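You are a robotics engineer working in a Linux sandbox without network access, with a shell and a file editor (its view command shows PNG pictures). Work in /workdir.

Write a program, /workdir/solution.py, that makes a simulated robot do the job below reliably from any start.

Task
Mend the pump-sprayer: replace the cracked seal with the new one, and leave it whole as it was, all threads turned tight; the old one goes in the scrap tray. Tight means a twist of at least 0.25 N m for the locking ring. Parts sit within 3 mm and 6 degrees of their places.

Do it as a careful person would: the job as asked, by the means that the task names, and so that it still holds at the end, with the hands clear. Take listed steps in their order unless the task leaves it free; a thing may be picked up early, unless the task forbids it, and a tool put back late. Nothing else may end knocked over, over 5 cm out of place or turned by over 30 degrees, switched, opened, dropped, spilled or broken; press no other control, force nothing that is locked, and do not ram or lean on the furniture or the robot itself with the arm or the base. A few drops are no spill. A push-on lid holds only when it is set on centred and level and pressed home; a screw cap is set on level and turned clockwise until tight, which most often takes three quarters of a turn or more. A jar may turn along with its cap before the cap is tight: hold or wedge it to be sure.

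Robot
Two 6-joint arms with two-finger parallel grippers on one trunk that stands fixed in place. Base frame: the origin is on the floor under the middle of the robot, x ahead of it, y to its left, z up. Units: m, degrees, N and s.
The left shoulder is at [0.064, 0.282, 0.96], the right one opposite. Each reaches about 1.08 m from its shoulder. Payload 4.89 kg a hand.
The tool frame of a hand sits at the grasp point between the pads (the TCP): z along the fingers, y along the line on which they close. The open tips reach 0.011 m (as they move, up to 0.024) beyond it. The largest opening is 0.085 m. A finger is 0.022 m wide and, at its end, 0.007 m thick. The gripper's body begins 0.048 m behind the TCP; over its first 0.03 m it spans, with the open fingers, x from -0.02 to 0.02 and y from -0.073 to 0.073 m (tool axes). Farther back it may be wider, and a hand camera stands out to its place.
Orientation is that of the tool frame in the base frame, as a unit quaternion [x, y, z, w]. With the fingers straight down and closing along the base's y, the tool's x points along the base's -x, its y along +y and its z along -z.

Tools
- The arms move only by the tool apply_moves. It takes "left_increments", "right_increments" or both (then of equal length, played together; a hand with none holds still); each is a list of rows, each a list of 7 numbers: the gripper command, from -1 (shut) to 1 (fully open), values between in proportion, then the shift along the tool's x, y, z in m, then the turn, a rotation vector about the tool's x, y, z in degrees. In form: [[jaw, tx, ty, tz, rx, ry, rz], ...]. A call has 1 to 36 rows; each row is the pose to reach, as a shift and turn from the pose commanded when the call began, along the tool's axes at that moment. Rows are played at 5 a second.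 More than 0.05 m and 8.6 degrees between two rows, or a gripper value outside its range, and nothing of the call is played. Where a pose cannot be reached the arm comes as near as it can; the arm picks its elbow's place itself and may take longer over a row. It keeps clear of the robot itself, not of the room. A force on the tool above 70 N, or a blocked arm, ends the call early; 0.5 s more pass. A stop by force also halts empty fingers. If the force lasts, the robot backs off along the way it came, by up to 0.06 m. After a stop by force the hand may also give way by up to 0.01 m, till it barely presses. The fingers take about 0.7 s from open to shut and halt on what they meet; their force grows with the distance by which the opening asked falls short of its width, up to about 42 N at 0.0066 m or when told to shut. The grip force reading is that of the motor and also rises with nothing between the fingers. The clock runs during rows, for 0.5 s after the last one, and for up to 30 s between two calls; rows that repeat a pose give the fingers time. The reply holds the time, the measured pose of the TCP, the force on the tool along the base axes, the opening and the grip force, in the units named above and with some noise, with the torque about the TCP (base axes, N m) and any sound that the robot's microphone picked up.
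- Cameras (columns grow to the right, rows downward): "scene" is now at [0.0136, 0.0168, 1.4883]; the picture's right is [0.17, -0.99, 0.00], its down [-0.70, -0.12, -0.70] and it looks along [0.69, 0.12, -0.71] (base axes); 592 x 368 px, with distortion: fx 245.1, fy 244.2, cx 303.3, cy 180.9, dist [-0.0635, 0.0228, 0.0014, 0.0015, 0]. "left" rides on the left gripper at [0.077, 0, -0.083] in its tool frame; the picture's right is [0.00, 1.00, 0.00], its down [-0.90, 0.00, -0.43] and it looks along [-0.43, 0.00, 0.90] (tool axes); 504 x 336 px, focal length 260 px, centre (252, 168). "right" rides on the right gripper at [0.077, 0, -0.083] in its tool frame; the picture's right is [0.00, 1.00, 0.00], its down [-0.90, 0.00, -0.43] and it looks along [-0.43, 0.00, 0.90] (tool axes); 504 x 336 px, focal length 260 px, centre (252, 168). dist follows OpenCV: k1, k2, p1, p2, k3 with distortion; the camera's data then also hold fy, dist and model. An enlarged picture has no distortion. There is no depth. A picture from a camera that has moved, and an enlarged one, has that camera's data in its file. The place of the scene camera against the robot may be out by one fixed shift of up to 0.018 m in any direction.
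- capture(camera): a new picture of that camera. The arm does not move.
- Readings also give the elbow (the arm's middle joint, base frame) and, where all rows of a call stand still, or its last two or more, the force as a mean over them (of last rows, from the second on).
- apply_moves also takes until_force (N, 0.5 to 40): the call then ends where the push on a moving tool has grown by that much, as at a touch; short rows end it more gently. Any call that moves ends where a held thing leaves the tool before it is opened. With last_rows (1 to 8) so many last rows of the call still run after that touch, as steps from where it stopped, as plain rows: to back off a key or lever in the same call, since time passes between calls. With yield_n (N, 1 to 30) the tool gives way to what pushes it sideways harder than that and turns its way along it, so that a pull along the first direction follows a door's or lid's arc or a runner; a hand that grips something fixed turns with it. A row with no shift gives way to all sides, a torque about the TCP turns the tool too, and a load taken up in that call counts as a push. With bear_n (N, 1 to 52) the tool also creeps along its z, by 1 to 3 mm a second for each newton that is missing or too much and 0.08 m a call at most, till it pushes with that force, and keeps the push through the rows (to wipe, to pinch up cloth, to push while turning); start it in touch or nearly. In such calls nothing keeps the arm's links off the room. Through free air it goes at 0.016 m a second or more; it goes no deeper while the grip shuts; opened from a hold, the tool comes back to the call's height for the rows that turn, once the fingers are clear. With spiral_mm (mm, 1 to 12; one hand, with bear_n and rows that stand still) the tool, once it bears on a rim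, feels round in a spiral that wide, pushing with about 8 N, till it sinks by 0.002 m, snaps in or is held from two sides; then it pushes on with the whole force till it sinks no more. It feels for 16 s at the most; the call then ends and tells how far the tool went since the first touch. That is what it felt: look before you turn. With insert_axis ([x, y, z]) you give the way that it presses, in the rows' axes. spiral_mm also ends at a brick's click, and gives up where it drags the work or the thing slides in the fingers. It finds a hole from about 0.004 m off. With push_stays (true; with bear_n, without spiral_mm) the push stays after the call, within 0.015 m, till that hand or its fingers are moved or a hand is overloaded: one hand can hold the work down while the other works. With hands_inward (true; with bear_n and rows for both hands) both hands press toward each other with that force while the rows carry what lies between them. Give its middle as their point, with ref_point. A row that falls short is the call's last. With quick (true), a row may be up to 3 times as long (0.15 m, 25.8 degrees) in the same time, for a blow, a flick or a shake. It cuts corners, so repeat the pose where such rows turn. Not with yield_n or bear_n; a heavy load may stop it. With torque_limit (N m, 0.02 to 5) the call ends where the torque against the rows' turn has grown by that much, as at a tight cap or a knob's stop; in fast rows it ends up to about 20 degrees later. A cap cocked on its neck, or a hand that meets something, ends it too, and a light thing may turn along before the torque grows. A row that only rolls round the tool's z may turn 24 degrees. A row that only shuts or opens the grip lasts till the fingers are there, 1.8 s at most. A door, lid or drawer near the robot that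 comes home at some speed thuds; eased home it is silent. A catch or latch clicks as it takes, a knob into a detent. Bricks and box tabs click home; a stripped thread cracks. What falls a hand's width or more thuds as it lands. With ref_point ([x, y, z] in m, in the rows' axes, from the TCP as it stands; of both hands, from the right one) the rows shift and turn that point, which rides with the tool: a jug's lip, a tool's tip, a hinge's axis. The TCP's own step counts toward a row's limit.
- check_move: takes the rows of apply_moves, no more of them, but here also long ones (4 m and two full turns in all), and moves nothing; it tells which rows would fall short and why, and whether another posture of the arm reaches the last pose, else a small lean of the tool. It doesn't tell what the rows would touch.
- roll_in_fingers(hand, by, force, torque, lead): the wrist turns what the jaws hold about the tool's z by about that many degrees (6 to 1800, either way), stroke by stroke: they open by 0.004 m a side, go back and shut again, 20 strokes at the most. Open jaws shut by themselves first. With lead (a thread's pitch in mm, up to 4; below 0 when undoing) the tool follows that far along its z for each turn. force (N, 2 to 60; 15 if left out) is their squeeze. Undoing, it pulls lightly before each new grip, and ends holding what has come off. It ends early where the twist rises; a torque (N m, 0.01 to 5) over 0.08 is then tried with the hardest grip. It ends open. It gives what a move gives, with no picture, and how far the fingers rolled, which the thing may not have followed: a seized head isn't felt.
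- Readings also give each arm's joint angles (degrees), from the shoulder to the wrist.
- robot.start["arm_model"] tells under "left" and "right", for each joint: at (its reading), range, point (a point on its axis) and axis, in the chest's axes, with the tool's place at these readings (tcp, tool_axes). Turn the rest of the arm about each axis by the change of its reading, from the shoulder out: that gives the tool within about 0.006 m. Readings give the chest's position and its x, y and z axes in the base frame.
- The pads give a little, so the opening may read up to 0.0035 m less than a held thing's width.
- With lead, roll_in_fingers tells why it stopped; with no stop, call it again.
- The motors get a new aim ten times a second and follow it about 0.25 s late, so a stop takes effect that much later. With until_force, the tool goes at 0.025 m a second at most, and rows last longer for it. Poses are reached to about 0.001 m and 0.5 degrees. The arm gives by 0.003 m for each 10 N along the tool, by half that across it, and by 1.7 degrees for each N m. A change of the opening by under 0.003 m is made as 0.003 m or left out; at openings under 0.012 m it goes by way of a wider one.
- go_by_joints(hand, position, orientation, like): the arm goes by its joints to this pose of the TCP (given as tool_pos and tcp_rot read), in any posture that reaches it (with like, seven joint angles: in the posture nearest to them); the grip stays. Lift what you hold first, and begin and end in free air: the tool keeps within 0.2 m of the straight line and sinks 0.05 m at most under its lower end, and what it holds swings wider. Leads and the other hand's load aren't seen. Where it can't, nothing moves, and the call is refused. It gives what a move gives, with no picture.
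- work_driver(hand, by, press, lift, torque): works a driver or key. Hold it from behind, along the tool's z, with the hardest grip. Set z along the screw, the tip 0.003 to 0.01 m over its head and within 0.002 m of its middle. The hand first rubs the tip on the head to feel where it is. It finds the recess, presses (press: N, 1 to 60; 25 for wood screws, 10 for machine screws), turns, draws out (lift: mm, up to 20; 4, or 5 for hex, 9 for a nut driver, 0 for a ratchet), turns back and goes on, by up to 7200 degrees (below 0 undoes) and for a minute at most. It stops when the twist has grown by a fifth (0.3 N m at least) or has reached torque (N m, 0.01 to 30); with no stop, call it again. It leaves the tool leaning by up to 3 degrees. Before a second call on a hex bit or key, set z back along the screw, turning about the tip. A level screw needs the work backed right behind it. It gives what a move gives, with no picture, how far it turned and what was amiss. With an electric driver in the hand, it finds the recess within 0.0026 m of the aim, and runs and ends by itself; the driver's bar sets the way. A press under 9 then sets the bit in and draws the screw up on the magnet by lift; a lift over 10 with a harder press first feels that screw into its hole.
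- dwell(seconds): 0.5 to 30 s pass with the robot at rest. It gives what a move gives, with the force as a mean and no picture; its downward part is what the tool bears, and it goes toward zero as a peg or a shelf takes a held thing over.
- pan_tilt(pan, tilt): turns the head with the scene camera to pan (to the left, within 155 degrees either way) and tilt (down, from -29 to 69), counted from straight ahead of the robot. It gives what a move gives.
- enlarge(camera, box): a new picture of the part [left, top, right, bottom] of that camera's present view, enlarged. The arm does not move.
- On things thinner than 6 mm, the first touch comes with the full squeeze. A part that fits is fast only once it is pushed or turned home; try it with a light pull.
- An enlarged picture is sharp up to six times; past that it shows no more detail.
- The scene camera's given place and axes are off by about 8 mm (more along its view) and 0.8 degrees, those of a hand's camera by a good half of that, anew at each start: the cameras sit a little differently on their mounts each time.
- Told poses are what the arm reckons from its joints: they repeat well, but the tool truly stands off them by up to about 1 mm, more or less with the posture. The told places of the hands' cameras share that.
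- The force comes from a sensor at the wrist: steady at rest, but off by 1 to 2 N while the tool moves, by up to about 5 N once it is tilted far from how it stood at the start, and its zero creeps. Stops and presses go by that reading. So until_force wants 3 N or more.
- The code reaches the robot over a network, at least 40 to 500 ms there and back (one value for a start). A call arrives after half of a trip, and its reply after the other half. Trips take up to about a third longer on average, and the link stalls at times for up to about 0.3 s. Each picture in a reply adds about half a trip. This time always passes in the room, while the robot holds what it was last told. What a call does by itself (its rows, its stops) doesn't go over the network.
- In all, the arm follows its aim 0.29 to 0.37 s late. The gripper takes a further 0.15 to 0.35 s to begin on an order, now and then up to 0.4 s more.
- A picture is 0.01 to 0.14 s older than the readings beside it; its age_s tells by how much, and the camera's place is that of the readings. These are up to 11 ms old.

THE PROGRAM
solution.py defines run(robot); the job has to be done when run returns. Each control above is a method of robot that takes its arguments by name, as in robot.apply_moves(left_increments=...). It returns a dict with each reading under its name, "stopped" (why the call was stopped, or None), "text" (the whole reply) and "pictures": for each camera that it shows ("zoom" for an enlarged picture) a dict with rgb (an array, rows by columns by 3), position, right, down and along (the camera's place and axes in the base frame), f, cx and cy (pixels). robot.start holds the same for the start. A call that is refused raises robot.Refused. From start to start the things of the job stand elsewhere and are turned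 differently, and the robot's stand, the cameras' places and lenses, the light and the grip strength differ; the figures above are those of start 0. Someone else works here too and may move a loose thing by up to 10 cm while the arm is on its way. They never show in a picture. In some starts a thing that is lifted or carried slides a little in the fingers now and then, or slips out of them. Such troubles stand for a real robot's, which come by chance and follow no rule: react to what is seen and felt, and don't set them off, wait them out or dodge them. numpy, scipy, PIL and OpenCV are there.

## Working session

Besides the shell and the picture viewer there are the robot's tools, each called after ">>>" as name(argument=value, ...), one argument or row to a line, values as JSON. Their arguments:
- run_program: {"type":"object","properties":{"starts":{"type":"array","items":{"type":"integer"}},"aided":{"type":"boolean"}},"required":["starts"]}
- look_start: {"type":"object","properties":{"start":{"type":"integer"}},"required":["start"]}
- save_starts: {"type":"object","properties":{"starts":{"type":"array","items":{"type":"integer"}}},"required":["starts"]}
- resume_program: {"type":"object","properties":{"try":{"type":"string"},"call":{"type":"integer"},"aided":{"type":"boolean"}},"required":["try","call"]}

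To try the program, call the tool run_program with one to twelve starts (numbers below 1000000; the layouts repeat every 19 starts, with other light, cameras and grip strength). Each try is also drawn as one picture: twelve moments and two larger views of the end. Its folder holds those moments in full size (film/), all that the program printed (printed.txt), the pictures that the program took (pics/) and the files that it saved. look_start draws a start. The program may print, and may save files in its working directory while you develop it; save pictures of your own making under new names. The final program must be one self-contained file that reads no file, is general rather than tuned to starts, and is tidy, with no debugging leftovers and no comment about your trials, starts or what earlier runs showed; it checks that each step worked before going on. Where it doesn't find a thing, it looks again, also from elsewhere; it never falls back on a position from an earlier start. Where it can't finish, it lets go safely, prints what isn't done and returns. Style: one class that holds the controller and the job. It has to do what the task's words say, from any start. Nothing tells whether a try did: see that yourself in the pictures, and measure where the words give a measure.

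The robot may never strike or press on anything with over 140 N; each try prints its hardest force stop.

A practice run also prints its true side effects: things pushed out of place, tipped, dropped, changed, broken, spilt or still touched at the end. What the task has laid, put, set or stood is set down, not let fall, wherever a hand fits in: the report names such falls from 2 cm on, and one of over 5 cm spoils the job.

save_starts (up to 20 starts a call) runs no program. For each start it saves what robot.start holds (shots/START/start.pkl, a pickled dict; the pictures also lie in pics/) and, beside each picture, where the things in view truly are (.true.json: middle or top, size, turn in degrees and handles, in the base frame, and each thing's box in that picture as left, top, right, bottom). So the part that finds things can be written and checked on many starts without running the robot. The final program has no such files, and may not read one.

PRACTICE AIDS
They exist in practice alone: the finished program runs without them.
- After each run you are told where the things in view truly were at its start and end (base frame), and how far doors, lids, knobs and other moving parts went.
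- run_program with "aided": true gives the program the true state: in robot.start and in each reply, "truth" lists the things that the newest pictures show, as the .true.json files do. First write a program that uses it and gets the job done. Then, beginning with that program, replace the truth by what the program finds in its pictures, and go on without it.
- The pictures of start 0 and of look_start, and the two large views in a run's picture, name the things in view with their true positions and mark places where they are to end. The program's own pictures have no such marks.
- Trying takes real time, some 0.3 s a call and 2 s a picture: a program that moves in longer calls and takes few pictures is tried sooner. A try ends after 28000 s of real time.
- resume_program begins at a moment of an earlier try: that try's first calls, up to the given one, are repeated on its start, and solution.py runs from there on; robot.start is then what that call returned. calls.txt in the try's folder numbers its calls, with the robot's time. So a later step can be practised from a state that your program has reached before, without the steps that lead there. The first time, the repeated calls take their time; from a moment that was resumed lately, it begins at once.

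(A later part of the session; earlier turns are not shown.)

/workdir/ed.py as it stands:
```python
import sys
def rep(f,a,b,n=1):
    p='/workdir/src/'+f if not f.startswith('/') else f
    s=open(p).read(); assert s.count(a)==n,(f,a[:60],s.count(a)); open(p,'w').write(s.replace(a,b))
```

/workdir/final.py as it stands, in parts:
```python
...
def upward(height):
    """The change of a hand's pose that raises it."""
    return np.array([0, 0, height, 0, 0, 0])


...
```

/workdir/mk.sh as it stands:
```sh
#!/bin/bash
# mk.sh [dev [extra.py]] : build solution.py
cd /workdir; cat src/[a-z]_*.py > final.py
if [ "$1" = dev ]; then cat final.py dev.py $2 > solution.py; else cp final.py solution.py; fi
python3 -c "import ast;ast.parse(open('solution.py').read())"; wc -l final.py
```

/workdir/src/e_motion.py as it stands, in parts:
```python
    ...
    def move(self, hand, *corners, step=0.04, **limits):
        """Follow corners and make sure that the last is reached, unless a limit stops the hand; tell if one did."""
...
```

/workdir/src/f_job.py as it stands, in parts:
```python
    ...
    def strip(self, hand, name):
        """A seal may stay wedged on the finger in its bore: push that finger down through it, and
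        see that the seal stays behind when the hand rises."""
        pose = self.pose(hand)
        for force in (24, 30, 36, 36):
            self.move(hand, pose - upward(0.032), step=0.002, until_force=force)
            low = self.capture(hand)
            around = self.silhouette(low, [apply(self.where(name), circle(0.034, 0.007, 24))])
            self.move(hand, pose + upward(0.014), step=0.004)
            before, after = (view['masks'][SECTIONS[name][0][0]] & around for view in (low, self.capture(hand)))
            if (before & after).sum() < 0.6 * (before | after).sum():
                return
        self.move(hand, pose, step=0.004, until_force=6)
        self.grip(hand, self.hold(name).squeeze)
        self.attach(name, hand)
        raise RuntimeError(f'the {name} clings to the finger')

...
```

```bash
cd /workdir && cat dev.py
```

```text
# ---------------------------------------------------------------- development wrapper
import time, traceback, pickle, functools
np.set_printoptions(precision=1, suppress=True, linewidth=220)
TN={'tank':'pump sprayer tank','block':'parts block','tray':'scrap tray','new seal':'new seal','old seal':'cracked seal','barrel':'pump barrel','ring':'locking ring','plunger':'pump plunger'}
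LEN={'new seal':.014,'old seal':.014,'barrel':.104,'ring':.03,'plunger':.098,'block':.05,'tray':.025,'tank':.15}
class Tap:
    def __init__(s,r): s.r=r; s.start=r.start; s.Refused=r.Refused; s.n=0; s.truth={}; s.clock=0
    def __getattr__(s,k):
        def call(**kw):
            s.n+=1; rep=getattr(s.r,k)(**kw); s.clock=rep.get('clock',s.clock)
            for x in rep.get('truth') or []: s.truth[x['name']]=dict(x,n=s.n)
            ex=[l for l in rep['text'].split('\n') if l and not l.startswith(('left_','right_','chest','head pan','clock','left joints','right joints'))] if k=='apply_moves' else []
            ex=[l for l in ex if 'as was asked' not in l and 'amount asked' not in l]
            if ex: LOG('   !!',k,ex)
            return rep
        return call
_log=open('log.txt','w'); _depth=[0]; _tap=[None]
def LOG(*a): print('%4d %6.1f'%(_tap[0].n,_tap[0].clock),' '*_depth[0],*a,file=_log,flush=True)
class Dev(SprayerMender):
    k=0; _e=0; _p=-1
    def fit(s,*a,**k):
        e=super().fit(*a,**k); s._e=max(e,s._e); return e
    def coloured_share(s,*a):
        r=super().coloured_share(*a)
        if len(a)>2: s._p=r
        else: s._c=r
        return r
    def measure(s,name,views,*a,**k):
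        s._c=s._p=-1; s._e=0; T0=s.where(name); return s.report(name,views,T0,super().measure(name,views,*a,**k))
    def measure_held(s,name,view):
        s._c=-1; s._e=0; T0=s.where(name); return s.report(name,[view],T0,super().measure_held(name,view))
    def report(s,name,views,T0,ok):
        T=s.where(name); c=T[:3,3]+T[:3,2]*LEN[name]/2
        if name=='tank': c=c+T[:3,0]*.0035
        t=s.robot.truth.get(TN[name]); err=''
        if t and t['n']>=s.robot.n-1: err='err %s truetilt %s'%((c-t['centre'])*1000,t['tilt'])+(' yawerr %.1f'%wrap(bearing(T[:3,0])-t['yaw']) if name=='tank' else '')
        par=s.places[name][0]
        LOG('measure %s on %s: %s e%.2f c%.2f at %s lean %.1f moved %s'%(name,par,'ok' if ok else 'FAIL',s._e,s._c,T[:3,3]*1000,np.degrees(np.arccos(np.clip(T[2,2],-1,1))),(T-T0)[:3,3]*1000),err+(' p%.2f'%s._p if name=='tank' else ''),('rel %s'%(s.places[name][1][:3,3]*1000) if par else ''),('w %.1f N %.1f'%(s.read(par,'gripper_width')*1000,s.read(par,'finger_force')) if par in HANDS else ''))
        vw=views[-1]; im=vw['raw'][:,:,::-1].copy()
        for u in s.project(vw,s.outline(vw,s.group(name))[0]): cv2.circle(im,(int(round(u[0]*4)),int(round(u[1]*4))),3,(255,0,255) if ok else (0,0,255),-1,cv2.LINE_AA,2)
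        cv2.imwrite('m%03d_%s%s.jpg'%(s.robot.n,name.replace(' ',''),'' if ok else '_FAIL'),im)
        return ok
    def move(s,hand,*c,**k):
        r=super().move(hand,*c,**k)
        if 'until_force' in k: LOG('guarded',hand,'stop' if r else 'free','short',(s.pose(hand)-c[-1])[:3]*1000,'z %.1f'%(s.pose(hand)[2]*1000),'F',s.read(hand,'contact_force'))
        return r
    def lift(s,hand,shift):
        LOG('lift',np.round(shift*1000,2).tolist()); return super().lift(hand,shift)
    def grip(s,hand,w):
        r=super().grip(hand,w); LOG('grip',hand,w,'->',r,'N',s.read(hand,'finger_force'),'F',s.read(hand,'contact_force')); return r
    def screw(s,d,st,**k):
        r=super().screw(d,st,**k); LOG('screw %.1f'%d,r,'az %.1f z %.1f'%(s.pose('left')[3],s.pose('left')[2]*1000),'T',s.read('left','ft_torque').tolist(),'F',s.read('left','contact_force')); return r
    def travel(s,hand,goal):
        LOG('travel',hand,goal*(1000,1000,1000,1,1,1)); return super().travel(hand,goal)
    def dump(s,tag):
        pickle.dump({'poses':{h:s.pose(h) for h in HANDS},**{k:v for k,v in s.__dict__.items() if k not in('robot','shapes','cells','readings')}},open('state_%03d_%s.pkl'%(s.robot.n,tag),'wb'))
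def _wrap(n):
    f=getattr(Dev,n)
    def g(s,*a,**k):
        LOG('>',n,*[x for x in a if isinstance(x,(str,type(None)))]); _depth[0]+=1; t=time.process_time()
        if n in('transfer','put_back','make_room'): s.room=s.room.astype('f2'); s.dump(n); s.room=s.room.astype('f8')
        try:
            r=f(s,*a,**k)
            if n in('spot_knob',): LOG('=',r[1]*1000)
            if n in('calibrate','touch_counter'): LOG('=',r,'counter %.1f'%(s.counter*1000),{h:s.mounts[h][:3,3]*1000 for h in HANDS})
            return r
        except Exception as e: LOG('RAISE',n,repr(e)); raise
        finally: _depth[0]-=1
    setattr(Dev,n,g)
for _n in 'take_upright review survey spot_knob calibrate touch_counter find detect grasp release strip take set_down transfer draw_barrel press_seal steady let_go unscrew screw_on shift_tank make_room put_back withdraw'.split(): _wrap(_n)
def snap(d,hand,tag):
    cv2.imwrite('x%03d_%s.jpg'%(d.robot.n+1,tag),d.robot.capture(camera=hand)['pictures'][hand]['rgb'][:,:,::-1])
def tru(d,name):
    t=d.robot.truth.get(TN[name]); return t and (np.array(t['centre'])*1000,t['tilt'],t['n'])
def V(*a): return np.array(a+(0,)*(6-len(a)),float)
def run(robot):
    _tap[0]=Tap(robot); robot.start.setdefault('pictures',{}); d=Dev(_tap[0])
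    if 'STATE' in globals():
        d.__dict__.update(pickle.loads(zlib.decompress(base64.b64decode(STATE)))); d.room=d.room.astype('f8'); _tap[0].n=CALL
        d.readings=d.robot.dwell(seconds=0.5)
    try: MAIN(d)
    except Exception: LOG(traceback.format_exc()); print(traceback.format_exc()[-600:])
    import resource; LOG('END cpu %.0f mem %d'%(time.process_time(),resource.getrusage(0).ru_maxrss/1024))
def MAIN(d): d.mend()
```

```bash
cd /workdir && sed -n 232,300p runs/080_start414/log.txt | cut -c1-230; sed -n 195,202p runs/080_start414/calls.txt | cut -c1-250
```

```text
 181  468.1      measure tank on None: ok e0.64 c0.87 at [653.9  66.5 910. ] lean 0.0 moved [-1.5  3.   0.4] err [-1.2  2.2  0. ] truetilt 0 yawerr 0.1 p0.73  
 181  468.1      measure old seal on tank: ok e0.89 c0.95 at [ 655.    66.1 1052.4] lean 1.0 moved [ 1.4 -0.9 -2.1] err [ 0.1  1.1 -1.6] truetilt 0 rel [  0.    1.1 142.3] 
 183  472.7      guarded left free short [-0.   0.5  0.4] z 1083.2 F [-1.   0.5  1. ]
 184  472.7      measure tank on None: ok e0.66 c0.90 at [653.9  65.9 909.7] lean 0.0 moved [-0.  -0.5 -0.3] err [-1.2  1.6 -0.3] truetilt 0 yawerr 0.1 p0.79  
 184  472.7      measure old seal on tank: ok e0.83 c0.94 at [ 654.8   65.4 1053. ] lean 0.2 moved [-0.4 -0.1 -1. ] err [-0.2  0.4 -1. ] truetilt 0 rel [  0.3   1.  143.3] 
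 186  476.3      grip left 0.0105 -> 0.0125 N 11.6 F [-1.3  3.4  3.3]
 186  476.3     lift [0.0, 0.0, 30.0]
 187  479.0     guarded left free short [-0.4 -0.2 -0.7] z 1112.8 F [-1.   0.6  0. ]
 188  479.0     measure old seal on left: ok e0.88 c0.86 at [ 655.1   65.4 1082.5] lean 1.1 moved [ 0.7  0.4 -0.9] err [ 0.2  0.5 -1.5] truetilt 0 rel [ -0.2 -16.   30.3] w 12.5 N 11.2
 188  479.0   > let_go
 189  481.3    grip right 0.06 -> 0.0603 N 0.1 F [-0.3  2.   1.4]
 190  483.2    travel right [ 360. -420. 1300.  180.    0.    0.]
 191  488.5   > set_down left old seal tray
 191  488.5    travel left [465.6  70.3 974.3 196.6   1.2  -0.3]
 193  500.0    guarded left free short [ 0.5 -0.1  0.7] z 975.0 F [-0.9  0.6  1.1]
 194  500.0    measure tray on None: ok e0.94 c0.96 at [447.2  46.2 909.9] lean 0.0 moved [ 0.3 -1.9 -0.2] err [-0.8  0.2  0.4] truetilt 0  
 195  500.0    measure old seal on left: ok e0.89 c0.95 at [471.4  55.  944.4] lean 0.2 moved [ 0.  -0.2 -0.3] err [ 0.4 -0.  -1.6] truetilt 1 rel [ -0.1 -16.2  30.6] w 12.0 N 11.3
 197  504.4    guarded left stop short [ 0.2 -0.9  5.5] z 943.1 F [-0.7  0.5  1.7]
 197  504.4    > release left old seal tray
 198  506.3     grip left 0.026 -> 0.0256 N 0.1 F [-1.   0.3  0.7]
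 198  506.3     > strip left old seal
 199  508.5         !! apply_moves ['stops so far: 1, the hardest at 70 N', 'stopped in row 9 (left hand): the force on the tool passed its limit at 70 N (the readings are from after the stop); the commanded pose is now the measur
 199  508.5      RAISE strip RuntimeError('the left hand was stopped: stopped in row 9 (left hand): the force on the tool passed its limit at 70 N (the readings are from after the stop); the commanded pose is now the measured one'
 199  508.5     RAISE release RuntimeError('the left hand was stopped: stopped in row 9 (left hand): the force on the tool passed its limit at 70 N (the readings are from after the stop); the commanded pose is now the measured one
 199  508.5    RAISE set_down RuntimeError('the left hand was stopped: stopped in row 9 (left hand): the force on the tool passed its limit at 70 N (the readings are from after the stop); the commanded pose is now the measured one
 199  508.5   > review
 199  508.5    travel left [ 592.6  102.5 1270.   149.2    0.     0. ]
 200  513.2       !! apply_moves ['stops so far: 1, the hardest at 70 N']
 201  513.2    travel left [ 592.6  102.5 1270.    74.2    0.     0. ]
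 202  516.7       !! apply_moves ['stops so far: 1, the hardest at 70 N']
 203  516.7    travel left [ 523.8  143.5 1270.   119.2  -22.     0. ]
 204  519.4       !! apply_moves ['stops so far: 1, the hardest at 70 N']
 205  519.4    travel left [ 420.8  204.9 1230.   149.2   20.     0. ]
 206  522.7       !! apply_moves ['stops so far: 1, the hardest at 70 N']
 207  522.7    travel left [ 592.6  102.5 1270.   224.2    0.     0. ]
 208  527.0       !! apply_moves ['stops so far: 1, the hardest at 70 N']
 209  527.0    travel left [ 523.8  143.5 1270.   259.2  -15.     0. ]
 210  529.4       !! apply_moves ['stops so far: 1, the hardest at 70 N']
 211  529.4    travel left [ 360.  420. 1300.  180.    0.    0.]
 212  533.5       !! apply_moves ['stops so far: 1, the hardest at 70 N']
 212  533.5    measure tank on None: ok e0.77 c0.93 at [653.   66.8 910.5] lean 0.0 moved [-0.9  0.9  0.8] err [-2.   2.5  0.5] truetilt 0 yawerr 1.5 p0.67  
 212  533.5    measure tank on None: ok e0.77 c0.93 at [653.   66.8 910.5] lean 0.0 moved [-0.  0.  0.] err [-2.   2.5  0.5] truetilt 0 yawerr 1.5 p0.67  
 212  533.5    measure ring on tank: FAIL e0.03 c-1.00 at [ 653.    66.8 1046. ] lean 0.0 moved [0. 0. 0.] err [-108.    46.8  136. ] truetilt 0 rel [  0.   -0.  135.5] 
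 212  533.5    > detect ring
 212  533.5     measure ring on None: ok e0.76 c0.93 at [759.5  21.4 909.9] lean 1.6 moved [-1.4  0.6 -0.1] err [-1.8  1.6 -0.1] truetilt 0  
 212  533.5    measure block on None: ok e0.85 c0.94 at [566.9 188.2 910.6] lean 0.0 moved [0.2 1.1 0.6] err [-1.1  2.2  0.6] truetilt 0  
 212  533.5    measure tray on None: ok e0.81 c0.86 at [443.4  46.7 910.3] lean 0.0 moved [-3.8  0.4  0.4] err [-1.6 -3.3  0.8] truetilt 0  
 212  533.5    measure tank on None: ok e0.77 c0.93 at [653.   66.8 910.6] lean 0.0 moved [ 0. -0.  0.] err [-2.   2.5  0.6] truetilt 0 yawerr 1.5 p0.67  
 212  533.5    measure new seal on tank: FAIL e0.00 c-1.00 at [ 653.    66.8 1054. ] lean 0.0 moved [0. 0. 0.] err [-50.  143.8 144. ] truetilt 0 rel [  0.   -0.  143.4] 
 212  533.5    > detect new seal
 212  533.5     measure new seal on None: ok e0.80 c0.93 at [700.6 -74.  908.8] lean 0.9 moved [-0.6 -0.1 -1.2] err [-2.3  3.  -1.2] truetilt 0  
 212  533.5   > make_room
 212  533.5   > take_upright old seal
 212  533.5    > take old seal
 212  533.5     > let_go
 212  533.5     > grasp left old seal
 212  533.5      travel left [439.6  61.7 987.6 195.3   0.   -0. ]
 213  548.2         !! apply_moves ['stops so far: 1, the hardest at 70 N']
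 214  561.9         !! apply_moves ['stops so far: 1, the hardest at 70 N']
 214  561.9      guarded left free short [-0.  -0.6  0.3] z 987.9 F [-0.9  0.4  1.2]
 215  561.9      measure tray on None: ok e0.57 c0.70 at [444.   45.6 909.8] lean 0.0 moved [ 0.6 -1.1 -0.5] err [-1.  -4.4  0.3] truetilt 0  
 215  561.9      measure old seal on tray: ok e0.76 c0.85 at [446.2  44.7 910.8] lean 0.2 moved [ 1.8 -0.4 -2.8] err [ 1.2  0.7 -3.2] truetilt 0 rel [-2.2 -1.   0.9] 
 216  563.7         !! apply_moves ['stops so far: 1, the hardest at 70 N']
 217  566.6         !! apply_moves ['stops so far: 1, the hardest at 70 N']
 217  566.6      guarded left free short [-0.7 -0.   0.6] z 943.2 F [-1.1 -0.2  0.6]
 218  566.6      measure tray on None: ok e0.77 c0.80 at [442.7  45.8 909.5] lean 0.0 moved [-1.3  0.2 -0.4] err [-2.3 -4.2 -0. ] truetilt 0  
 218  566.6      measure old seal on tray: ok e0.88 c0.96 at [446.4  44.6 911.6] lean 0.5 moved [ 1.4 -0.4 -2.1] err [ 1.3  0.5 -2.4] truetilt 0 rel [-3.4 -1.7  2.2] 
 219  568.2         !! apply_moves ['stops so far: 1, the hardest at 70 N']
 220  570.3         !! apply_moves ['stops so far: 1, the hardest at 70 N']
195 500.3 s enlarge
196 501.8 s apply_moves
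197 504.4 s apply_moves
198 506.3 s apply_moves
199 508.5 s apply_moves
200 513.2 s apply_moves
201 513.3 s capture
202 516.7 s apply_moves
```

```bash
cd /workdir && for r in runs/05[05]_* runs/061_* runs/080_*; do n=$(grep -c "passed its limit" $r/log.txt 2>/dev/null); [ "$n" != 0 ] && echo $r $n; done; for r in runs/061_* runs/080_*; do echo $r $(grep -A3 "> strip" $r/log.txt | grep "guarded" | head -1 | cut -c15-140); done
```

```text
runs/080_start414 4
runs/061_start413 guarded left stop short [ 0.6 -0.4 14.9] z 937.4 F [0.8 0. 1.2]
runs/061_start414 guarded left stop short [ 0.8 -0.3 13.5] z 938.0 F [-0.6 -0.4 3.3]
runs/061_start415 guarded left stop short [ 0.9 -0.4 14.5] z 937.9 F [-0.4 0.5 2.7]
runs/061_start417 guarded left stop short [ 0.3 -0.5 13. ] z 937.4 F [ 0.8 -0.6 1.5]
runs/061_start418 guarded left stop short [ 1.6 -0.5 14.5] z 937.7 F [-0.2 0.5 2.1]
runs/061_start419 guarded left stop short [ 0.4 -0.2 13.5] z 938.1 F [ 0. -0.4 1.4]
runs/061_start420 guarded left stop short [ 0. 0. 13.6] z 938.2 F [-0.5 0.2 1. ]
runs/061_start422
runs/061_start426 guarded left stop short [ 0.2 0.1 13.8] z 938.3 F [ 0. -1.1 2.3]
runs/061_start427 guarded left stop short [ 0.5 -0.2 13.4] z 937.7 F [ 0.6 -0.4 2.5]
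runs/061_start428 guarded left stop short [ 0.3 -0.6 13.3] z 937.8 F [ 0.5 -0.2 3. ]
runs/061_start429 guarded left stop short [-0.2 -0.5 13. ] z 938.1 F [-0.3 -0.4 3. ]
runs/080_start399 guarded left stop short [ 0.1 -0.4 28. ] z 938.3 F [ 0.4 -0.5 1.8]
runs/080_start410
runs/080_start411 guarded left stop short [ 0.4 -0.6 27.8] z 938.4 F [0.3 1.2 3. ]
runs/080_start412 guarded left stop short [ 1.9 -0.9 26.9] z 937.7 F [-0.2 -0.3 2.6]
runs/080_start413 guarded left stop short [ 0.5 -0.6 24.1] z 937.6 F [0.8 0. 1.4]
runs/080_start414 guarded left stop short [ 0.4 -1. 28.1] z 938.0 F [-0.6 0.5 3.1]
```

```bash
cd /workdir && cat > tmp/p.py <<'E'
from ed import rep
rep('f_job.py',"self.move(hand, pose - upward(0.032), step=0.002, until_force=force)","self.move(hand, pose - upward(0.032), step=0.001, until_force=force)")
E
PYTHONPATH=.:$PYTHONPATH python3 tmp/p.py && ./mk.sh dev && python3 -c "
print([s for s in range(430,480) if s%19 not in (3,5,6,7,17)])"
```

```text
1668 final.py
[430, 431, 432, 433, 434, 436, 437, 438, 439, 441, 445, 446, 447, 448, 449, 450, 451, 452, 453, 455, 456, 457, 458, 460, 464, 465, 466, 467, 468, 469, 470, 471, 472, 474, 475, 476, 477, 479]
```

>>> run_program(
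  starts=[430,431,432,433,434,436,437,438,439,441,445,446],
)

```text
start 430: the program ran to its end; ended at 846 s after 319 calls; force stops 0; side effects: none; picture: runs/081_start430/film.png
truly, at the start (base frame, m): pump sprayer tank middle [0.776, -0.062, 0.985], turned -97.0 degrees; new seal middle [0.648, -0.076, 0.917], turned 110.0 degrees; pump barrel middle [0.777, -0.059, 1.036], turned -96.0 degrees; pump plunger middle [0.777, -0.059, 1.069], turned -97.0 degrees; locking ring middle [0.777, -0.059, 1.061], turned -97.0 degrees; scrap top [0.524, 0.033, 0.914], turned -48.0 degrees; scrap tray middle [0.524, 0.033, 0.922], turned -48.0 degrees; parts block middle [0.568, 0.257, 0.935], turned -45.0 degrees
truly, at the end (base frame, m): pump sprayer tank middle [0.776, -0.064, 0.985], turned -97.0 degrees; pump barrel middle [0.776, -0.06, 1.036], turned -54.0 degrees; pump plunger middle [0.776, -0.06, 1.069], turned -98.0 degrees; locking ring middle [0.777, -0.06, 1.061], turned -135.0 degrees; cracked seal middle [0.523, 0.038, 0.921], turned -94.0 degrees; scrap top [0.525, 0.032, 0.914], turned -48.0 degrees
truly, parts that move: sink unit cupboard door turns from 0 (shut) to 94 (open) degrees: 0 at the start, 0 to 0 on the way, 0 at the end
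The sprayer has its new seal and is whole again; the old seal is in the tray.

start 431: the program ran to its end; ended at 825 s after 328 calls; force stops 0; side effects: none; picture: runs/081_start431/film.png
truly, at the start (base frame, m): pump sprayer tank middle [0.82, -0.142, 0.985], turned -29.0 degrees; new seal middle [0.74, -0.132, 0.917], turned 127.0 degrees; pump barrel middle [0.816, -0.14, 1.036], turned -29.0 degrees; pump plunger middle [0.816, -0.14, 1.069], turned -29.0 degrees; locking ring middle [0.816, -0.14, 1.061], turned -29.0 degrees; scrap top [0.652, 0.066, 0.914], turned -44.0 degrees; parts block middle [0.603, 0.151, 0.935], turned -45.0 degrees; scrap tray middle [0.652, 0.066, 0.922], turned -44.0 degrees
truly, at the end (base frame, m): pump sprayer tank middle [0.819, -0.144, 0.985], turned -30.0 degrees; pump barrel middle [0.816, -0.141, 1.036], turned -93.0 degrees; pump plunger middle [0.817, -0.141, 1.069], turned -29.0 degrees; locking ring middle [0.816, -0.142, 1.061], turned -98.0 degrees; cracked seal middle [0.648, 0.067, 0.921], turned -26.0 degrees; scrap top [0.653, 0.066, 0.914], turned -44.0 degrees
truly, parts that move: sink unit cupboard door turns from 0 (shut) to 94 (open) degrees: 0 at the start, 0 to 0 on the way, 0 at the end
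The sprayer has its new seal and is whole again; the old seal is in the tray.

start 432: the program ran to its end; ended at 809 s after 297 calls; force stops 0; side effects: none; picture: runs/081_start432/film.png
truly, at the start (base frame, m): pump sprayer tank middle [0.575, -0.014, 0.985], turned -99.0 degrees; new seal middle [0.444, -0.168, 0.917], turned 112.0 degrees; pump barrel middle [0.576, -0.01, 1.036], turned -98.0 degrees; pump plunger middle [0.576, -0.01, 1.069], turned -99.0 degrees; locking ring middle [0.576, -0.01, 1.061], turned -99.0 degrees; scrap top [0.454, 0.216, 0.914], turned -106.0 degrees; scrap tray middle [0.454, 0.216, 0.922], turned -106.0 degrees; parts block middle [0.633, 0.23, 0.935], turned -90.0 degrees
truly, at the end (base frame, m): pump sprayer tank middle [0.575, -0.013, 0.985], turned -99.0 degrees; pump barrel middle [0.575, -0.009, 1.036], turned -40.0 degrees; pump plunger middle [0.575, -0.009, 1.069], turned -111.0 degrees; locking ring middle [0.575, -0.01, 1.061], turned -17.0 degrees; cracked seal middle [0.451, 0.211, 0.921], turned -91.0 degrees; scrap top [0.456, 0.216, 0.914], turned -106.0 degrees; scrap tray middle [0.456, 0.216, 0.922], turned -106.0 degrees
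truly, parts that move: sink unit cupboard door turns from 0 (shut) to 94 (open) degrees: 0 at the start, 0 to 0 on the way, 0 at the end
The sprayer has its new seal and is whole again; the old seal is in the tray.

start 433: the program ran to its end; ended at 807 s after 315 calls; force stops 0; side effects: none; picture: runs/081_start433/film.png
truly, at the start (base frame, m): pump sprayer tank middle [0.691, 0.024, 0.985], turned 10.0 degrees; new seal middle [0.703, -0.077, 0.917], turned 143.0 degrees; pump barrel middle [0.687, 0.023, 1.036], turned 10.0 degrees; pump plunger middle [0.687, 0.023, 1.069], turned 10.0 degrees; locking ring middle [0.687, 0.023, 1.061], turned 10.0 degrees; scrap top [0.448, 0.046, 0.914], turned -44.0 degrees; parts block middle [0.568, 0.186, 0.935], turned -45.0 degrees; scrap tray middle [0.448, 0.046, 0.922], turned -44.0 degrees
truly, at the end (base frame, m): pump sprayer tank middle [0.689, 0.023, 0.985], turned 9.0 degrees; pump barrel middle [0.685, 0.024, 1.036], turned -78.0 degrees; pump plunger middle [0.686, 0.023, 1.069], turned 10.0 degrees; locking ring middle [0.686, 0.023, 1.061], turned 112.0 degrees; cracked seal middle [0.454, 0.042, 0.921], turned -106.0 degrees; scrap top [0.448, 0.046, 0.914], turned -44.0 degrees
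truly, parts that move: sink unit cupboard door turns from 0 (shut) to 94 (open) degrees: 0 at the start, 0 to 0 on the way, 0 at the end
The sprayer has its new seal and is whole again; the old seal is in the tray.

start 434: the program ran to its end; ended at 833 s after 326 calls; force stops 0; side effects: none; picture: runs/081_start434/film.png
truly, at the start (base frame, m): pump sprayer tank middle [0.401, -0.058, 0.985], turned -53.0 degrees; new seal middle [0.298, -0.131, 0.917], turned 95.0 degrees; pump barrel middle [0.399, -0.055, 1.036], turned -53.0 degrees; pump plunger middle [0.399, -0.055, 1.069], turned -53.0 degrees; locking ring middle [0.399, -0.055, 1.061], turned -53.0 degrees; scrap top [0.296, 0.169, 0.914], turned -100.0 degrees; leaflet middle [0.699, -0.102, 1.043], turned -82.0 degrees; parts block middle [0.483, 0.18, 0.935], turned -90.0 degrees; scrap tray middle [0.296, 0.169, 0.922], turned -100.0 degrees
truly, at the end (base frame, m): pump sprayer tank middle [0.4, -0.057, 0.985], turned -53.0 degrees; pump barrel middle [0.398, -0.054, 1.036], turned -25.0 degrees; pump plunger middle [0.398, -0.055, 1.069], turned -66.0 degrees; locking ring middle [0.398, -0.055, 1.061], turned -166.0 degrees; cracked seal middle [0.295, 0.166, 0.921], turned -24.0 degrees; scrap top [0.299, 0.171, 0.914], turned -100.0 degrees
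truly, parts that move: sink unit cupboard door turns from 0 (shut) to 94 (open) degrees: 0 at the start, 0 to 0 on the way, 0 at the end
The sprayer has its new seal and is whole again; the old seal is in the tray.

start 436: the program ran to its end; ended at 904 s after 322 calls; force stops 0; side effects: none; picture: runs/081_start436/film.png
truly, at the start (base frame, m): pump sprayer tank middle [0.669, -0.018, 0.985], turned -79.0 degrees; new seal middle [0.53, -0.143, 0.917], turned 132.0 degrees; pump barrel middle [0.668, -0.014, 1.036], turned -79.0 degrees; pump plunger middle [0.668, -0.014, 1.069], turned -79.0 degrees; locking ring middle [0.668, -0.014, 1.061], turned -79.0 degrees; scrap top [0.358, 0.098, 0.914], turned -20.0 degrees; scrap tray middle [0.358, 0.098, 0.922], turned -20.0 degrees; parts block middle [0.462, 0.221, 0.935], turned -45.0 degrees
truly, at the end (base frame, m): pump sprayer tank middle [0.669, -0.018, 0.985], turned -76.0 degrees; pump barrel middle [0.668, -0.016, 1.036], turned -123.0 degrees; pump plunger middle [0.667, -0.016, 1.069], turned -78.0 degrees; locking ring middle [0.668, -0.015, 1.061], turned -33.0 degrees; cracked seal middle [0.361, 0.093, 0.921], turned -94.0 degrees; scrap top [0.358, 0.097, 0.914], turned -20.0 degrees; parts block middle [0.462, 0.221, 0.935], turned -45.0 degrees
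truly, parts that move: sink unit cupboard door turns from 0 (shut) to 94 (open) degrees: 0 at the start, 0 to 0 on the way, 0 at the end
The sprayer has its new seal and is whole again; the old seal is in the tray.

start 437: the program ran to its end; ended at 880 s after 325 calls; force stops 0; side effects: none; picture: runs/081_start437/film.png
truly, at the start (base frame, m): pump sprayer tank middle [0.627, 0.055, 0.985], turned -60.0 degrees; new seal middle [0.535, 0.038, 0.917], turned 116.0 degrees; pump barrel middle [0.625, 0.058, 1.036], turned -60.0 degrees; pump plunger middle [0.625, 0.058, 1.069], turned -60.0 degrees; locking ring middle [0.625, 0.058, 1.061], turned -60.0 degrees; scrap top [0.411, 0.131, 0.914], turned -67.0 degrees; scrap tray middle [0.411, 0.131, 0.922], turned -67.0 degrees; parts block middle [0.497, 0.257, 0.935], turned -45.0 degrees
truly, at the end (base frame, m): pump sprayer tank middle [0.625, 0.056, 0.985], turned -58.0 degrees; pump barrel middle [0.622, 0.059, 1.036], turned -28.0 degrees; pump plunger middle [0.623, 0.059, 1.069], turned -60.0 degrees; locking ring middle [0.623, 0.059, 1.061], turned -138.0 degrees; cracked seal middle [0.405, 0.133, 0.921], turned -52.0 degrees; scrap top [0.41, 0.13, 0.914], turned -67.0 degrees; parts block middle [0.498, 0.257, 0.935], turned -45.0 degrees
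truly, parts that move: sink unit cupboard door turns from 0 (shut) to 94 (open) degrees: 0 at the start, 0 to 0 on the way, 0 at the end
The sprayer has its new seal and is whole again; the old seal is in the tray.

start 438: the program ran to its end; ended at 870 s after 325 calls; force stops 0; side effects: none; picture: runs/081_start438/film.png
truly, at the start (base frame, m): pump sprayer tank middle [0.679, -0.061, 0.985], turned -70.0 degrees; new seal middle [0.557, -0.116, 0.917], turned 121.0 degrees; pump barrel middle [0.678, -0.057, 1.036], turned -70.0 degrees; pump plunger middle [0.678, -0.057, 1.069], turned -70.0 degrees; locking ring middle [0.678, -0.057, 1.061], turned -70.0 degrees; scrap top [0.434, 0.041, 0.914], turned -69.0 degrees; scrap tray middle [0.434, 0.041, 0.922], turned -69.0 degrees; parts block middle [0.532, 0.151, 0.935], turned -45.0 degrees
truly, at the end (base frame, m): pump sprayer tank middle [0.679, -0.062, 0.985], turned -69.0 degrees; pump barrel middle [0.678, -0.059, 1.036], turned -135.0 degrees; pump plunger middle [0.678, -0.058, 1.069], turned -68.0 degrees; locking ring middle [0.678, -0.058, 1.061], turned 42.0 degrees; cracked seal middle [0.437, 0.036, 0.921], turned -84.0 degrees; scrap top [0.435, 0.04, 0.914], turned -69.0 degrees
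truly, parts that move: sink unit cupboard door turns from 0 (shut) to 94 (open) degrees: 0 at the start, 0 to 0 on the way, 0 at the end
The sprayer has its new seal and is whole again; the old seal is in the tray.

start 439: the program ran to its end; ended at 816 s after 320 calls; force stops 0; side effects: none; picture: runs/081_start439/film.png
truly, at the start (base frame, m): pump sprayer tank middle [0.659, 0.006, 0.985], turned 0.0 degrees; new seal middle [0.568, -0.039, 0.917], turned 171.0 degrees; pump barrel middle [0.655, 0.006, 1.036], turned 0.0 degrees; pump plunger middle [0.655, 0.006, 1.069], turned 0.0 degrees; locking ring middle [0.655, 0.006, 1.061], turned 0.0 degrees; scrap top [0.41, 0.115, 0.914], turned -56.0 degrees; scrap tray middle [0.41, 0.115, 0.922], turned -56.0 degrees; parts block middle [0.497, 0.257, 0.935], turned -45.0 degrees
truly, at the end (base frame, m): pump sprayer tank middle [0.66, 0.006, 0.985], turned 0.0 degrees; pump barrel middle [0.656, 0.007, 1.036], turned -32.0 degrees; pump plunger middle [0.656, 0.006, 1.069], turned -2.0 degrees; locking ring middle [0.656, 0.006, 1.061], turned 116.0 degrees; cracked seal middle [0.404, 0.116, 0.921], turned -72.0 degrees; scrap top [0.411, 0.114, 0.914], turned -56.0 degrees; parts block middle [0.497, 0.257, 0.935], turned -45.0 degrees
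truly, parts that move: sink unit cupboard door turns from 0 (shut) to 94 (open) degrees: 0 at the start, 0 to 0 on the way, 0 at the end
The sprayer has its new seal and is whole again; the old seal is in the tray.

start 441: the program ran to its end; ended at 832 s after 327 calls; force stops 0; side effects: none; picture: runs/081_start441/film.png
truly, at the start (base frame, m): pump sprayer tank middle [0.731, -0.029, 0.985], turned -24.0 degrees; new seal middle [0.703, -0.101, 0.917], turned 157.0 degrees; pump barrel middle [0.728, -0.028, 1.036], turned -24.0 degrees; pump plunger middle [0.728, -0.028, 1.069], turned -24.0 degrees; locking ring middle [0.728, -0.028, 1.061], turned -24.0 degrees; scrap top [0.506, -0.071, 0.914], turned -48.0 degrees; parts block middle [0.532, 0.151, 0.935], turned -45.0 degrees; scrap tray middle [0.506, -0.071, 0.922], turned -48.0 degrees
truly, at the end (base frame, m): pump sprayer tank middle [0.732, -0.029, 0.985], turned -23.0 degrees; pump barrel middle [0.729, -0.027, 1.036], turned -40.0 degrees; pump plunger middle [0.728, -0.027, 1.069], turned -38.0 degrees; locking ring middle [0.729, -0.027, 1.061], turned 44.0 degrees; cracked seal middle [0.507, -0.072, 0.921], turned -48.0 degrees; scrap top [0.507, -0.071, 0.914], turned -48.0 degrees
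truly, parts that move: sink unit cupboard door turns from 0 (shut) to 94 (open) degrees: 0 at the start, 0 to 0 on the way, 0 at the end
The sprayer has its new seal and is whole again; the old seal is in the tray.

start 445: the program ran to its end; ended at 903 s after 335 calls; force stops 0; side effects: none; picture: runs/081_start445/film.png
truly, at the start (base frame, m): pump sprayer tank middle [0.602, 0.027, 0.985], turned -43.0 degrees; new seal middle [0.59, -0.058, 0.917], turned 157.0 degrees; pump barrel middle [0.599, 0.029, 1.036], turned -43.0 degrees; pump plunger middle [0.599, 0.029, 1.069], turned -43.0 degrees; locking ring middle [0.599, 0.029, 1.061], turned -43.0 degrees; scrap top [0.405, 0.014, 0.914], turned -44.0 degrees; parts block middle [0.426, 0.257, 0.935], turned -45.0 degrees; scrap tray middle [0.405, 0.014, 0.922], turned -44.0 degrees
truly, at the end (base frame, m): pump sprayer tank middle [0.603, 0.027, 0.985], turned -44.0 degrees; pump barrel middle [0.6, 0.03, 1.036], turned -91.0 degrees; pump plunger middle [0.6, 0.03, 1.069], turned 81.0 degrees; locking ring middle [0.6, 0.03, 1.061], turned -7.0 degrees; cracked seal middle [0.409, 0.01, 0.921], turned -45.0 degrees; scrap top [0.405, 0.013, 0.914], turned -44.0 degrees; parts block middle [0.427, 0.257, 0.935], turned -45.0 degrees
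truly, parts that move: sink unit cupboard door turns from 0 (shut) to 94 (open) degrees: 0 at the start, 0 to 0 on the way, 0 at the end
The sprayer has its new seal and is whole again; the old seal is in the tray.

start 446: the program ran to its end; ended at 796 s after 327 calls; force stops 0; side effects: none; picture: runs/081_start446/film.png
truly, at the start (base frame, m): pump sprayer tank middle [0.691, -0.178, 0.985], turned -30.0 degrees; new seal middle [0.615, -0.136, 0.917], turned 128.0 degrees; pump barrel middle [0.688, -0.176, 1.036], turned -30.0 degrees; pump plunger middle [0.688, -0.176, 1.069], turned -30.0 degrees; locking ring middle [0.688, -0.176, 1.061], turned -30.0 degrees; scrap top [0.451, 0.02, 0.914], turned -47.0 degrees; scrap tray middle [0.451, 0.02, 0.922], turned -47.0 degrees; parts block middle [0.497, 0.186, 0.935], turned -45.0 degrees
truly, at the end (base frame, m): pump sprayer tank middle [0.689, -0.178, 0.985], turned -29.0 degrees; pump barrel middle [0.687, -0.176, 1.036], turned -91.0 degrees; pump plunger middle [0.687, -0.177, 1.069], turned -24.0 degrees; locking ring middle [0.686, -0.176, 1.061], turned 87.0 degrees; cracked seal middle [0.451, 0.018, 0.921], turned -41.0 degrees; scrap top [0.451, 0.019, 0.914], turned -47.0 degrees
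truly, parts that move: sink unit cupboard door turns from 0 (shut) to 94 (open) degrees: 0 at the start, 0 to 0 on the way, 0 at the end
The sprayer has its new seal and is whole again; the old seal is in the tray.
```

View /workdir/runs/081_start441/film.png

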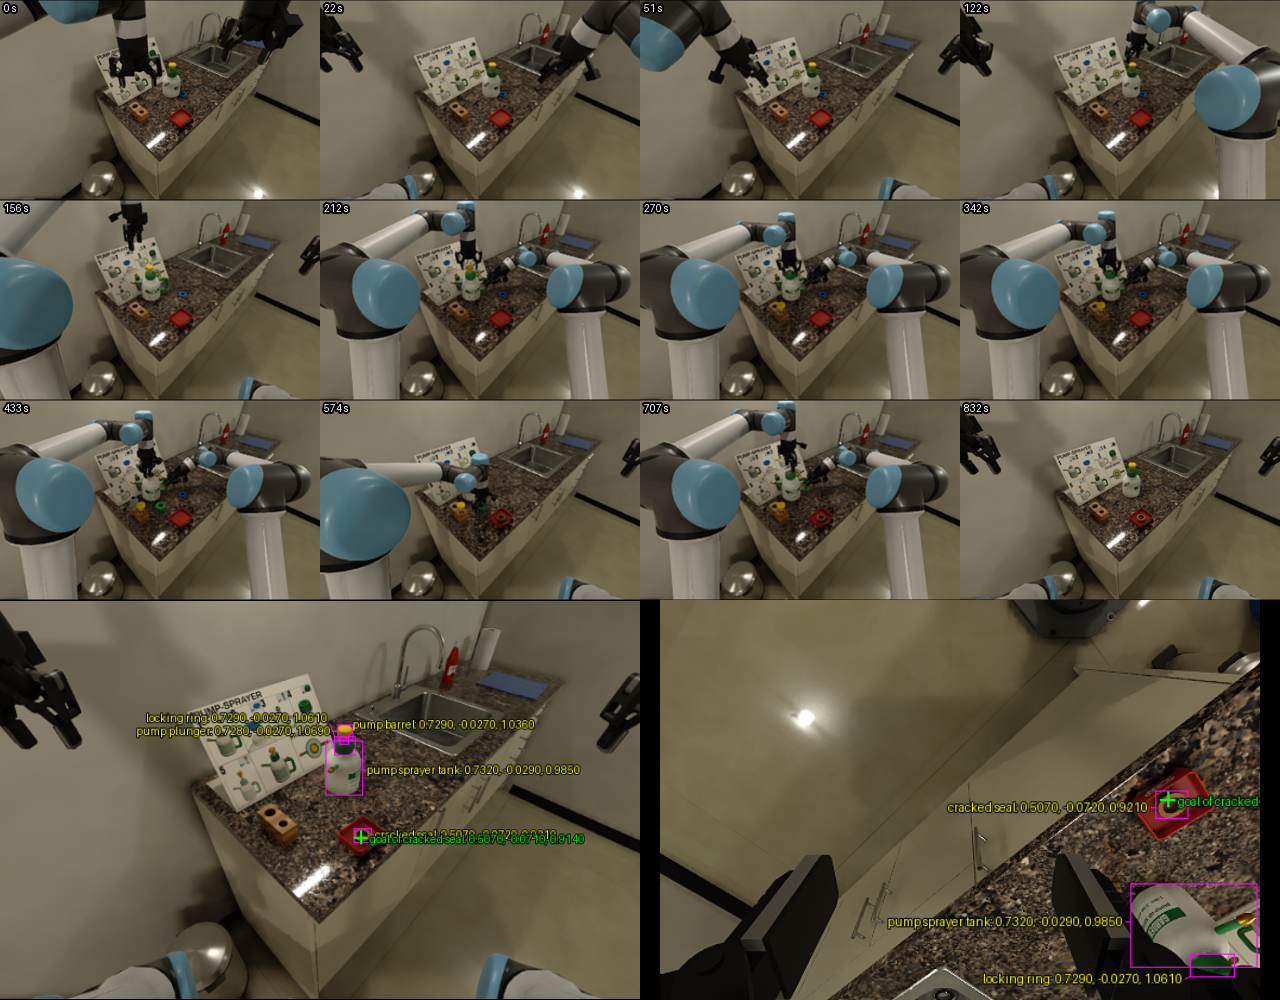

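```bash
cd /workdir && for r in runs/081_*; do echo $r "| last screw:" $(grep "screw -1.5" $r/log.txt | tail -1 | sed 's/.*T \[/[/' | cut -c1-60) "| seal:" $(grep "measure new seal on tank" $r/log.txt | tail -1 | sed 's/.*rel//') "| fails:" $(grep -c FAIL $r/log.txt) $(tail -1 $r/log.txt | cut -c12-); done; ls tmp/*.py | tr '\n' ' '; ls runs | awk -F_ '{print $1}' | uniq | tr '\n' ' '
```

```text
runs/081_start430 | last screw: [0.0, 0.0, 0.46] F [2.5 0. 0.8] | seal: [ -1.3 0.1 143.6] | fails: 0 END cpu 60 mem 329
runs/081_start431 | last screw: [-0.14, -0.44, 0.5] F [2.7 3. 0. ] | seal: [ 0.4 -0.7 142.6] | fails: 1 END cpu 70 mem 301
runs/081_start432 | last screw: [-0.06, 0.11, 0.62] F [3.4 0.5 0.1] | seal: [ -0.9 0.8 142.6] | fails: 2 END cpu 60 mem 335
runs/081_start433 | last screw: [-0.01, -0.13, 0.54] F [ 2.8 -0.7 0.7] | seal: [ -1.2 1.3 142.4] | fails: 0 END cpu 61 mem 322
runs/081_start434 | last screw: [-0.29, -0.15, 0.48] F [ 3.2 2.7 -0.1] | seal: [ -0.1 0.4 145. ] | fails: 1 END cpu 62 mem 329
runs/081_start436 | last screw: [0.05, 0.08, 0.49] F [ 0.4 -0.2 0.9] | seal: [ 0.7 1. 143.7] | fails: 0 END cpu 62 mem 336
runs/081_start437 | last screw: [-0.01, 0.15, 0.57] F [0.9 0.5 0.4] | seal: [ -0.5 1.8 144.1] | fails: 1 END cpu 62 mem 336
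runs/081_start438 | last screw: [0.07, -0.12, 0.61] F [ 3.5 2.1 -1.1] | seal: [ 0.3 0.6 144.5] | fails: 0 END cpu 61 mem 331
runs/081_start439 | last screw: [-0.21, -0.18, 0.51] F [ 2.7 1.4 -0.1] | seal: [ -1.3 1.3 145.3] | fails: 0 END cpu 63 mem 327
runs/081_start441 | last screw: [-0.08, -0.19, 0.51] F [2.4 0.8 0.2] | seal: [ -0.9 0.4 141.2] | fails: 2 END cpu 70 mem 320
runs/081_start445 | last screw: [-0.17, -0.34, 0.48] F [3.5 2.6 0.1] | seal: [ -0.5 1.5 143.6] | fails: 1 END cpu 64 mem 330
runs/081_start446 | last screw: [0.21, 0.21, 0.57] F [ 3.6 -0.8 1.2] | seal: [ -0.8 0.7 143.9] | fails: 0 END cpu 63 mem 322
tmp/cases.py tmp/e1.py tmp/m1.py tmp/m2.py tmp/m3.py tmp/off.py tmp/p.py tmp/res.py tmp/sab.py tmp/slides.py tmp/t1.py tmp/t2.py tmp/t3.py tmp/t9.py tmp/x1.py tmp/x10.py tmp/x11.py tmp/x12.py tmp/x2.py tmp/x3.py tmp/x4.py tmp/x5.py tmp/x6.py tmp/x7.py tmp/x8.py tmp/x9.py tmp/x9a.py 002 004 005 006 007 008 009 010 011 012 013 014 015 016 017 018 019 020 021 022 023 024 025 026 027 028 029 030 031 032 033 034 035 036 037 038 039 040 041 042 043 044 045 046 047 048 049 050 051 052 053 054 055 056 057 058 059 060 061 062 063 064 065 066 067 068 069 070 071 072 073 074 075 076 077 078 079 080 081 
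```

```bash
cd /workdir && ls pics | head -50; ls shots | tr '\n' ' '; for f in tmp/x9.py tmp/x9a.py tmp/x10.py tmp/x11.py tmp/x12.py; do echo "== $f"; cut -c1-220 $f | head -40; done
```

```text
0 1 10 1000 1001 1002 11 12 13 14 15 16 17 18 19 2 22 24 25 26 3 32 36 38 4 41 5 6 7 8 9 == tmp/x9.py
def MAIN(d):
    h='left'; name='new seal'
    GRIPS[name]=GRIP
    d.take(name); p=d.pose(h)
    top=V(p[0],p[1],1.16,p[3]); far=V(.7236,.0977,1.16,p[3])
    for k in range(4):
        for g in (top,far,top,p):
            d.move(h,g); d.robot.capture(camera=h); t=tru(d,name)
            LOG('rel',t[0]-d.pose(h)[:3]*1000,t[1],'w %.1f N %.1f'%(d.read(h,'gripper_width')*1000,d.read(h,'finger_force')))
== tmp/x9a.py
GRIP=(0.011, 0.020, 0.062, 0.0, 0.025)
def MAIN(d):
    h='left'; name='new seal'
    GRIPS[name]=GRIP
    d.take(name); p=d.pose(h)
    top=V(p[0],p[1],1.16,p[3]); far=V(.7236,.0977,1.16,p[3])
    for k in range(4):
        for g in (top,far,top,p):
            d.move(h,g); d.robot.capture(camera=h); t=tru(d,name)
            LOG('rel',t[0]-d.pose(h)[:3]*1000,t[1],'w %.1f N %.1f'%(d.read(h,'gripper_width')*1000,d.read(h,'finger_force')))
== tmp/x10.py
def MAIN(d):
    h='left'; name='old seal'
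    d.steady(); d.openings[h]=.062
    pose,rise=d.grasp_pose(h,name); d.travel(h,pose+rise); d.look(h,name)
    d.grip(h,0)
    c=d.waist(name)[:3,3]; az=pose[3]
    p=V(c[0],c[1],d.seat(name,'tank')[2,3]-.002+.024,az)
    d.move(h,p+V(0,0,.02)); snap(d,h,'above'); d.look(h,name); c=d.waist(name)[:3,3]; p[:2]=c[:2]; d.move(h,p+V(0,0,.02))
    d.move(h,p,step=.003,until_force=5); snap(d,h,'in')
    for w in (.012,):
        d.grip(h,w); snap(d,h,'open'); LOG(tru(d,name))
    def rel(tag):
        d.robot.capture(camera=h); t=tru(d,name)
        LOG('rel',tag,t[0]-d.pose(h)[:3]*1000,t[1],'w %.1f N %.1f'%(d.read(h,'gripper_width')*1000,d.read(h,'finger_force')))
    rel('in'); d.move(h,p+V(0,0,.03),step=.004,until_force=10); rel('up'); snap(d,h,'up')
    for w in (.016,.020):
        d.grip(h,w); rel(w); snap(d,h,'open')
    top=p+V(0,0,.09); far=top+V(-.15,-.05,0)
    for k in range(4):
        for g in (top,far,top,p+V(0,0,.03)):
            d.move(h,g); rel(k)
    d.grip(h,.012); rel('12'); d.move(h,p,step=.003,until_force=5); d.grip(h,0); rel('shut'); d.move(h,p+V(0,0,.03),step=.004); rel('out')
== tmp/x11.py
def MAIN(d):
    h='left'; name='old seal'
    d.steady(); d.openings[h]=.062
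    pose,rise=d.grasp_pose(h,name); d.travel(h,pose+rise); d.look(h,name)
    d.grip(h,.026)
    c=d.waist(name)[:3,3]; az=pose[3]; top=d.seat(name,'tank')[2,3]+.014
    def rel(tag):
        d.robot.capture(camera=h); t=tru(d,name); k=tru(d,'tank')
        LOG('rel',tag,t[0]-d.pose(h)[:3]*1000,t[1],'w %.1f N %.1f'%(d.read(h,'gripper_width')*1000,d.read(h,'finger_force')),'F',d.read(h,'contact_force'),d.read('right','contact_force'),k[0])
    for ov in (.007,.009,.012):
        LOG('overlap',ov)
        p=V(c[0],c[1],top-ov+.0235,az); p[:3]+=heading(az+90)*.016
        d.move(h,p+V(0,0,.03)); d.move(h,p,step=.004,until_force=6); snap(d,h,'in'); d.look(h,name); rel('in')
        d.grip(h,0); rel('shut')
        for z in (.002,.004,.007,.012):
            d.move(h,p+V(0,0,z),step=.002,until_force=25); rel('up %g'%z)
        d.move(h,p+V(0,0,.03),step=.004); snap(d,h,'up'); rel('up')
        hi=p+V(0,0,.03)
        for k in range(2):
            d.move(h,hi+V(.03,0,0),hi+V(-.015,0,0),hi,hi+V(0,.03,0),hi+V(0,-.015,0),hi,hi+V(0,0,.045),hi,step=.046); rel('shake')
        d.move(h,p-V(0,0,.003),step=.003,until_force=6); rel('down'); d.grip(h,.026); rel('open'); d.move(h,p+V(0,0,.03),step=.004); rel('out'); snap(d,h,'out')
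== tmp/x12.py
def MAIN(d):
    h='left'; name='old seal'
    d.take(name); d.let_go()
    def rel(tag):
        d.robot.capture(camera=h); t=tru(d,name); loc=(np.linalg.inv(d.where(h))@np.r_[t[0]/1000,1])[:3]*1000
        LOG('rel',tag,loc,t[1],'w %.1f'%(d.read(h,'gripper_width')*1000),'F',d.read(h,'contact_force'))
    def release(hand,name,site):
        rel('down'); d.attach(name,site); d.grip(h,.026); rel('open'); p=d.pose(h)
        d.move(h,p-V(0,0,.010),step=.002,until_force=15); rel('pushed')
        d.move(h,p+V(0,0,.016),step=.004); rel('up')
    d.release=release
    d.set_down(h,name,'tray')
    az0=d.pose(h)[3]
    for k in range(16):
        t=tru(d,name)[0]/1000; az=az0+(k*7%19-9)
        if t[2]>.926: LOG('STUCK'); break
        p=V(t[0],t[1],t[2]-.007+.0055+.0235,az); p[:3]+=heading(az+90)*.016*np.sign((d.pose(h)[:3]-t)@heading(az+90))
        d.move(h,p+V(0,0,.016)); d.move(h,p,step=.004); d.grip(h,.011)
        q=p.copy(); q[:2]+=d.where("tray")[:2,3]-t[:2]-(p-V(*t))[:2]*.4
        d.move(h,p+V(0,0,.008),q+V(0,0,.008)); d.move(h,q-V(0,0,.005),step=.004,until_force=6); release(h,name,'tray')
```

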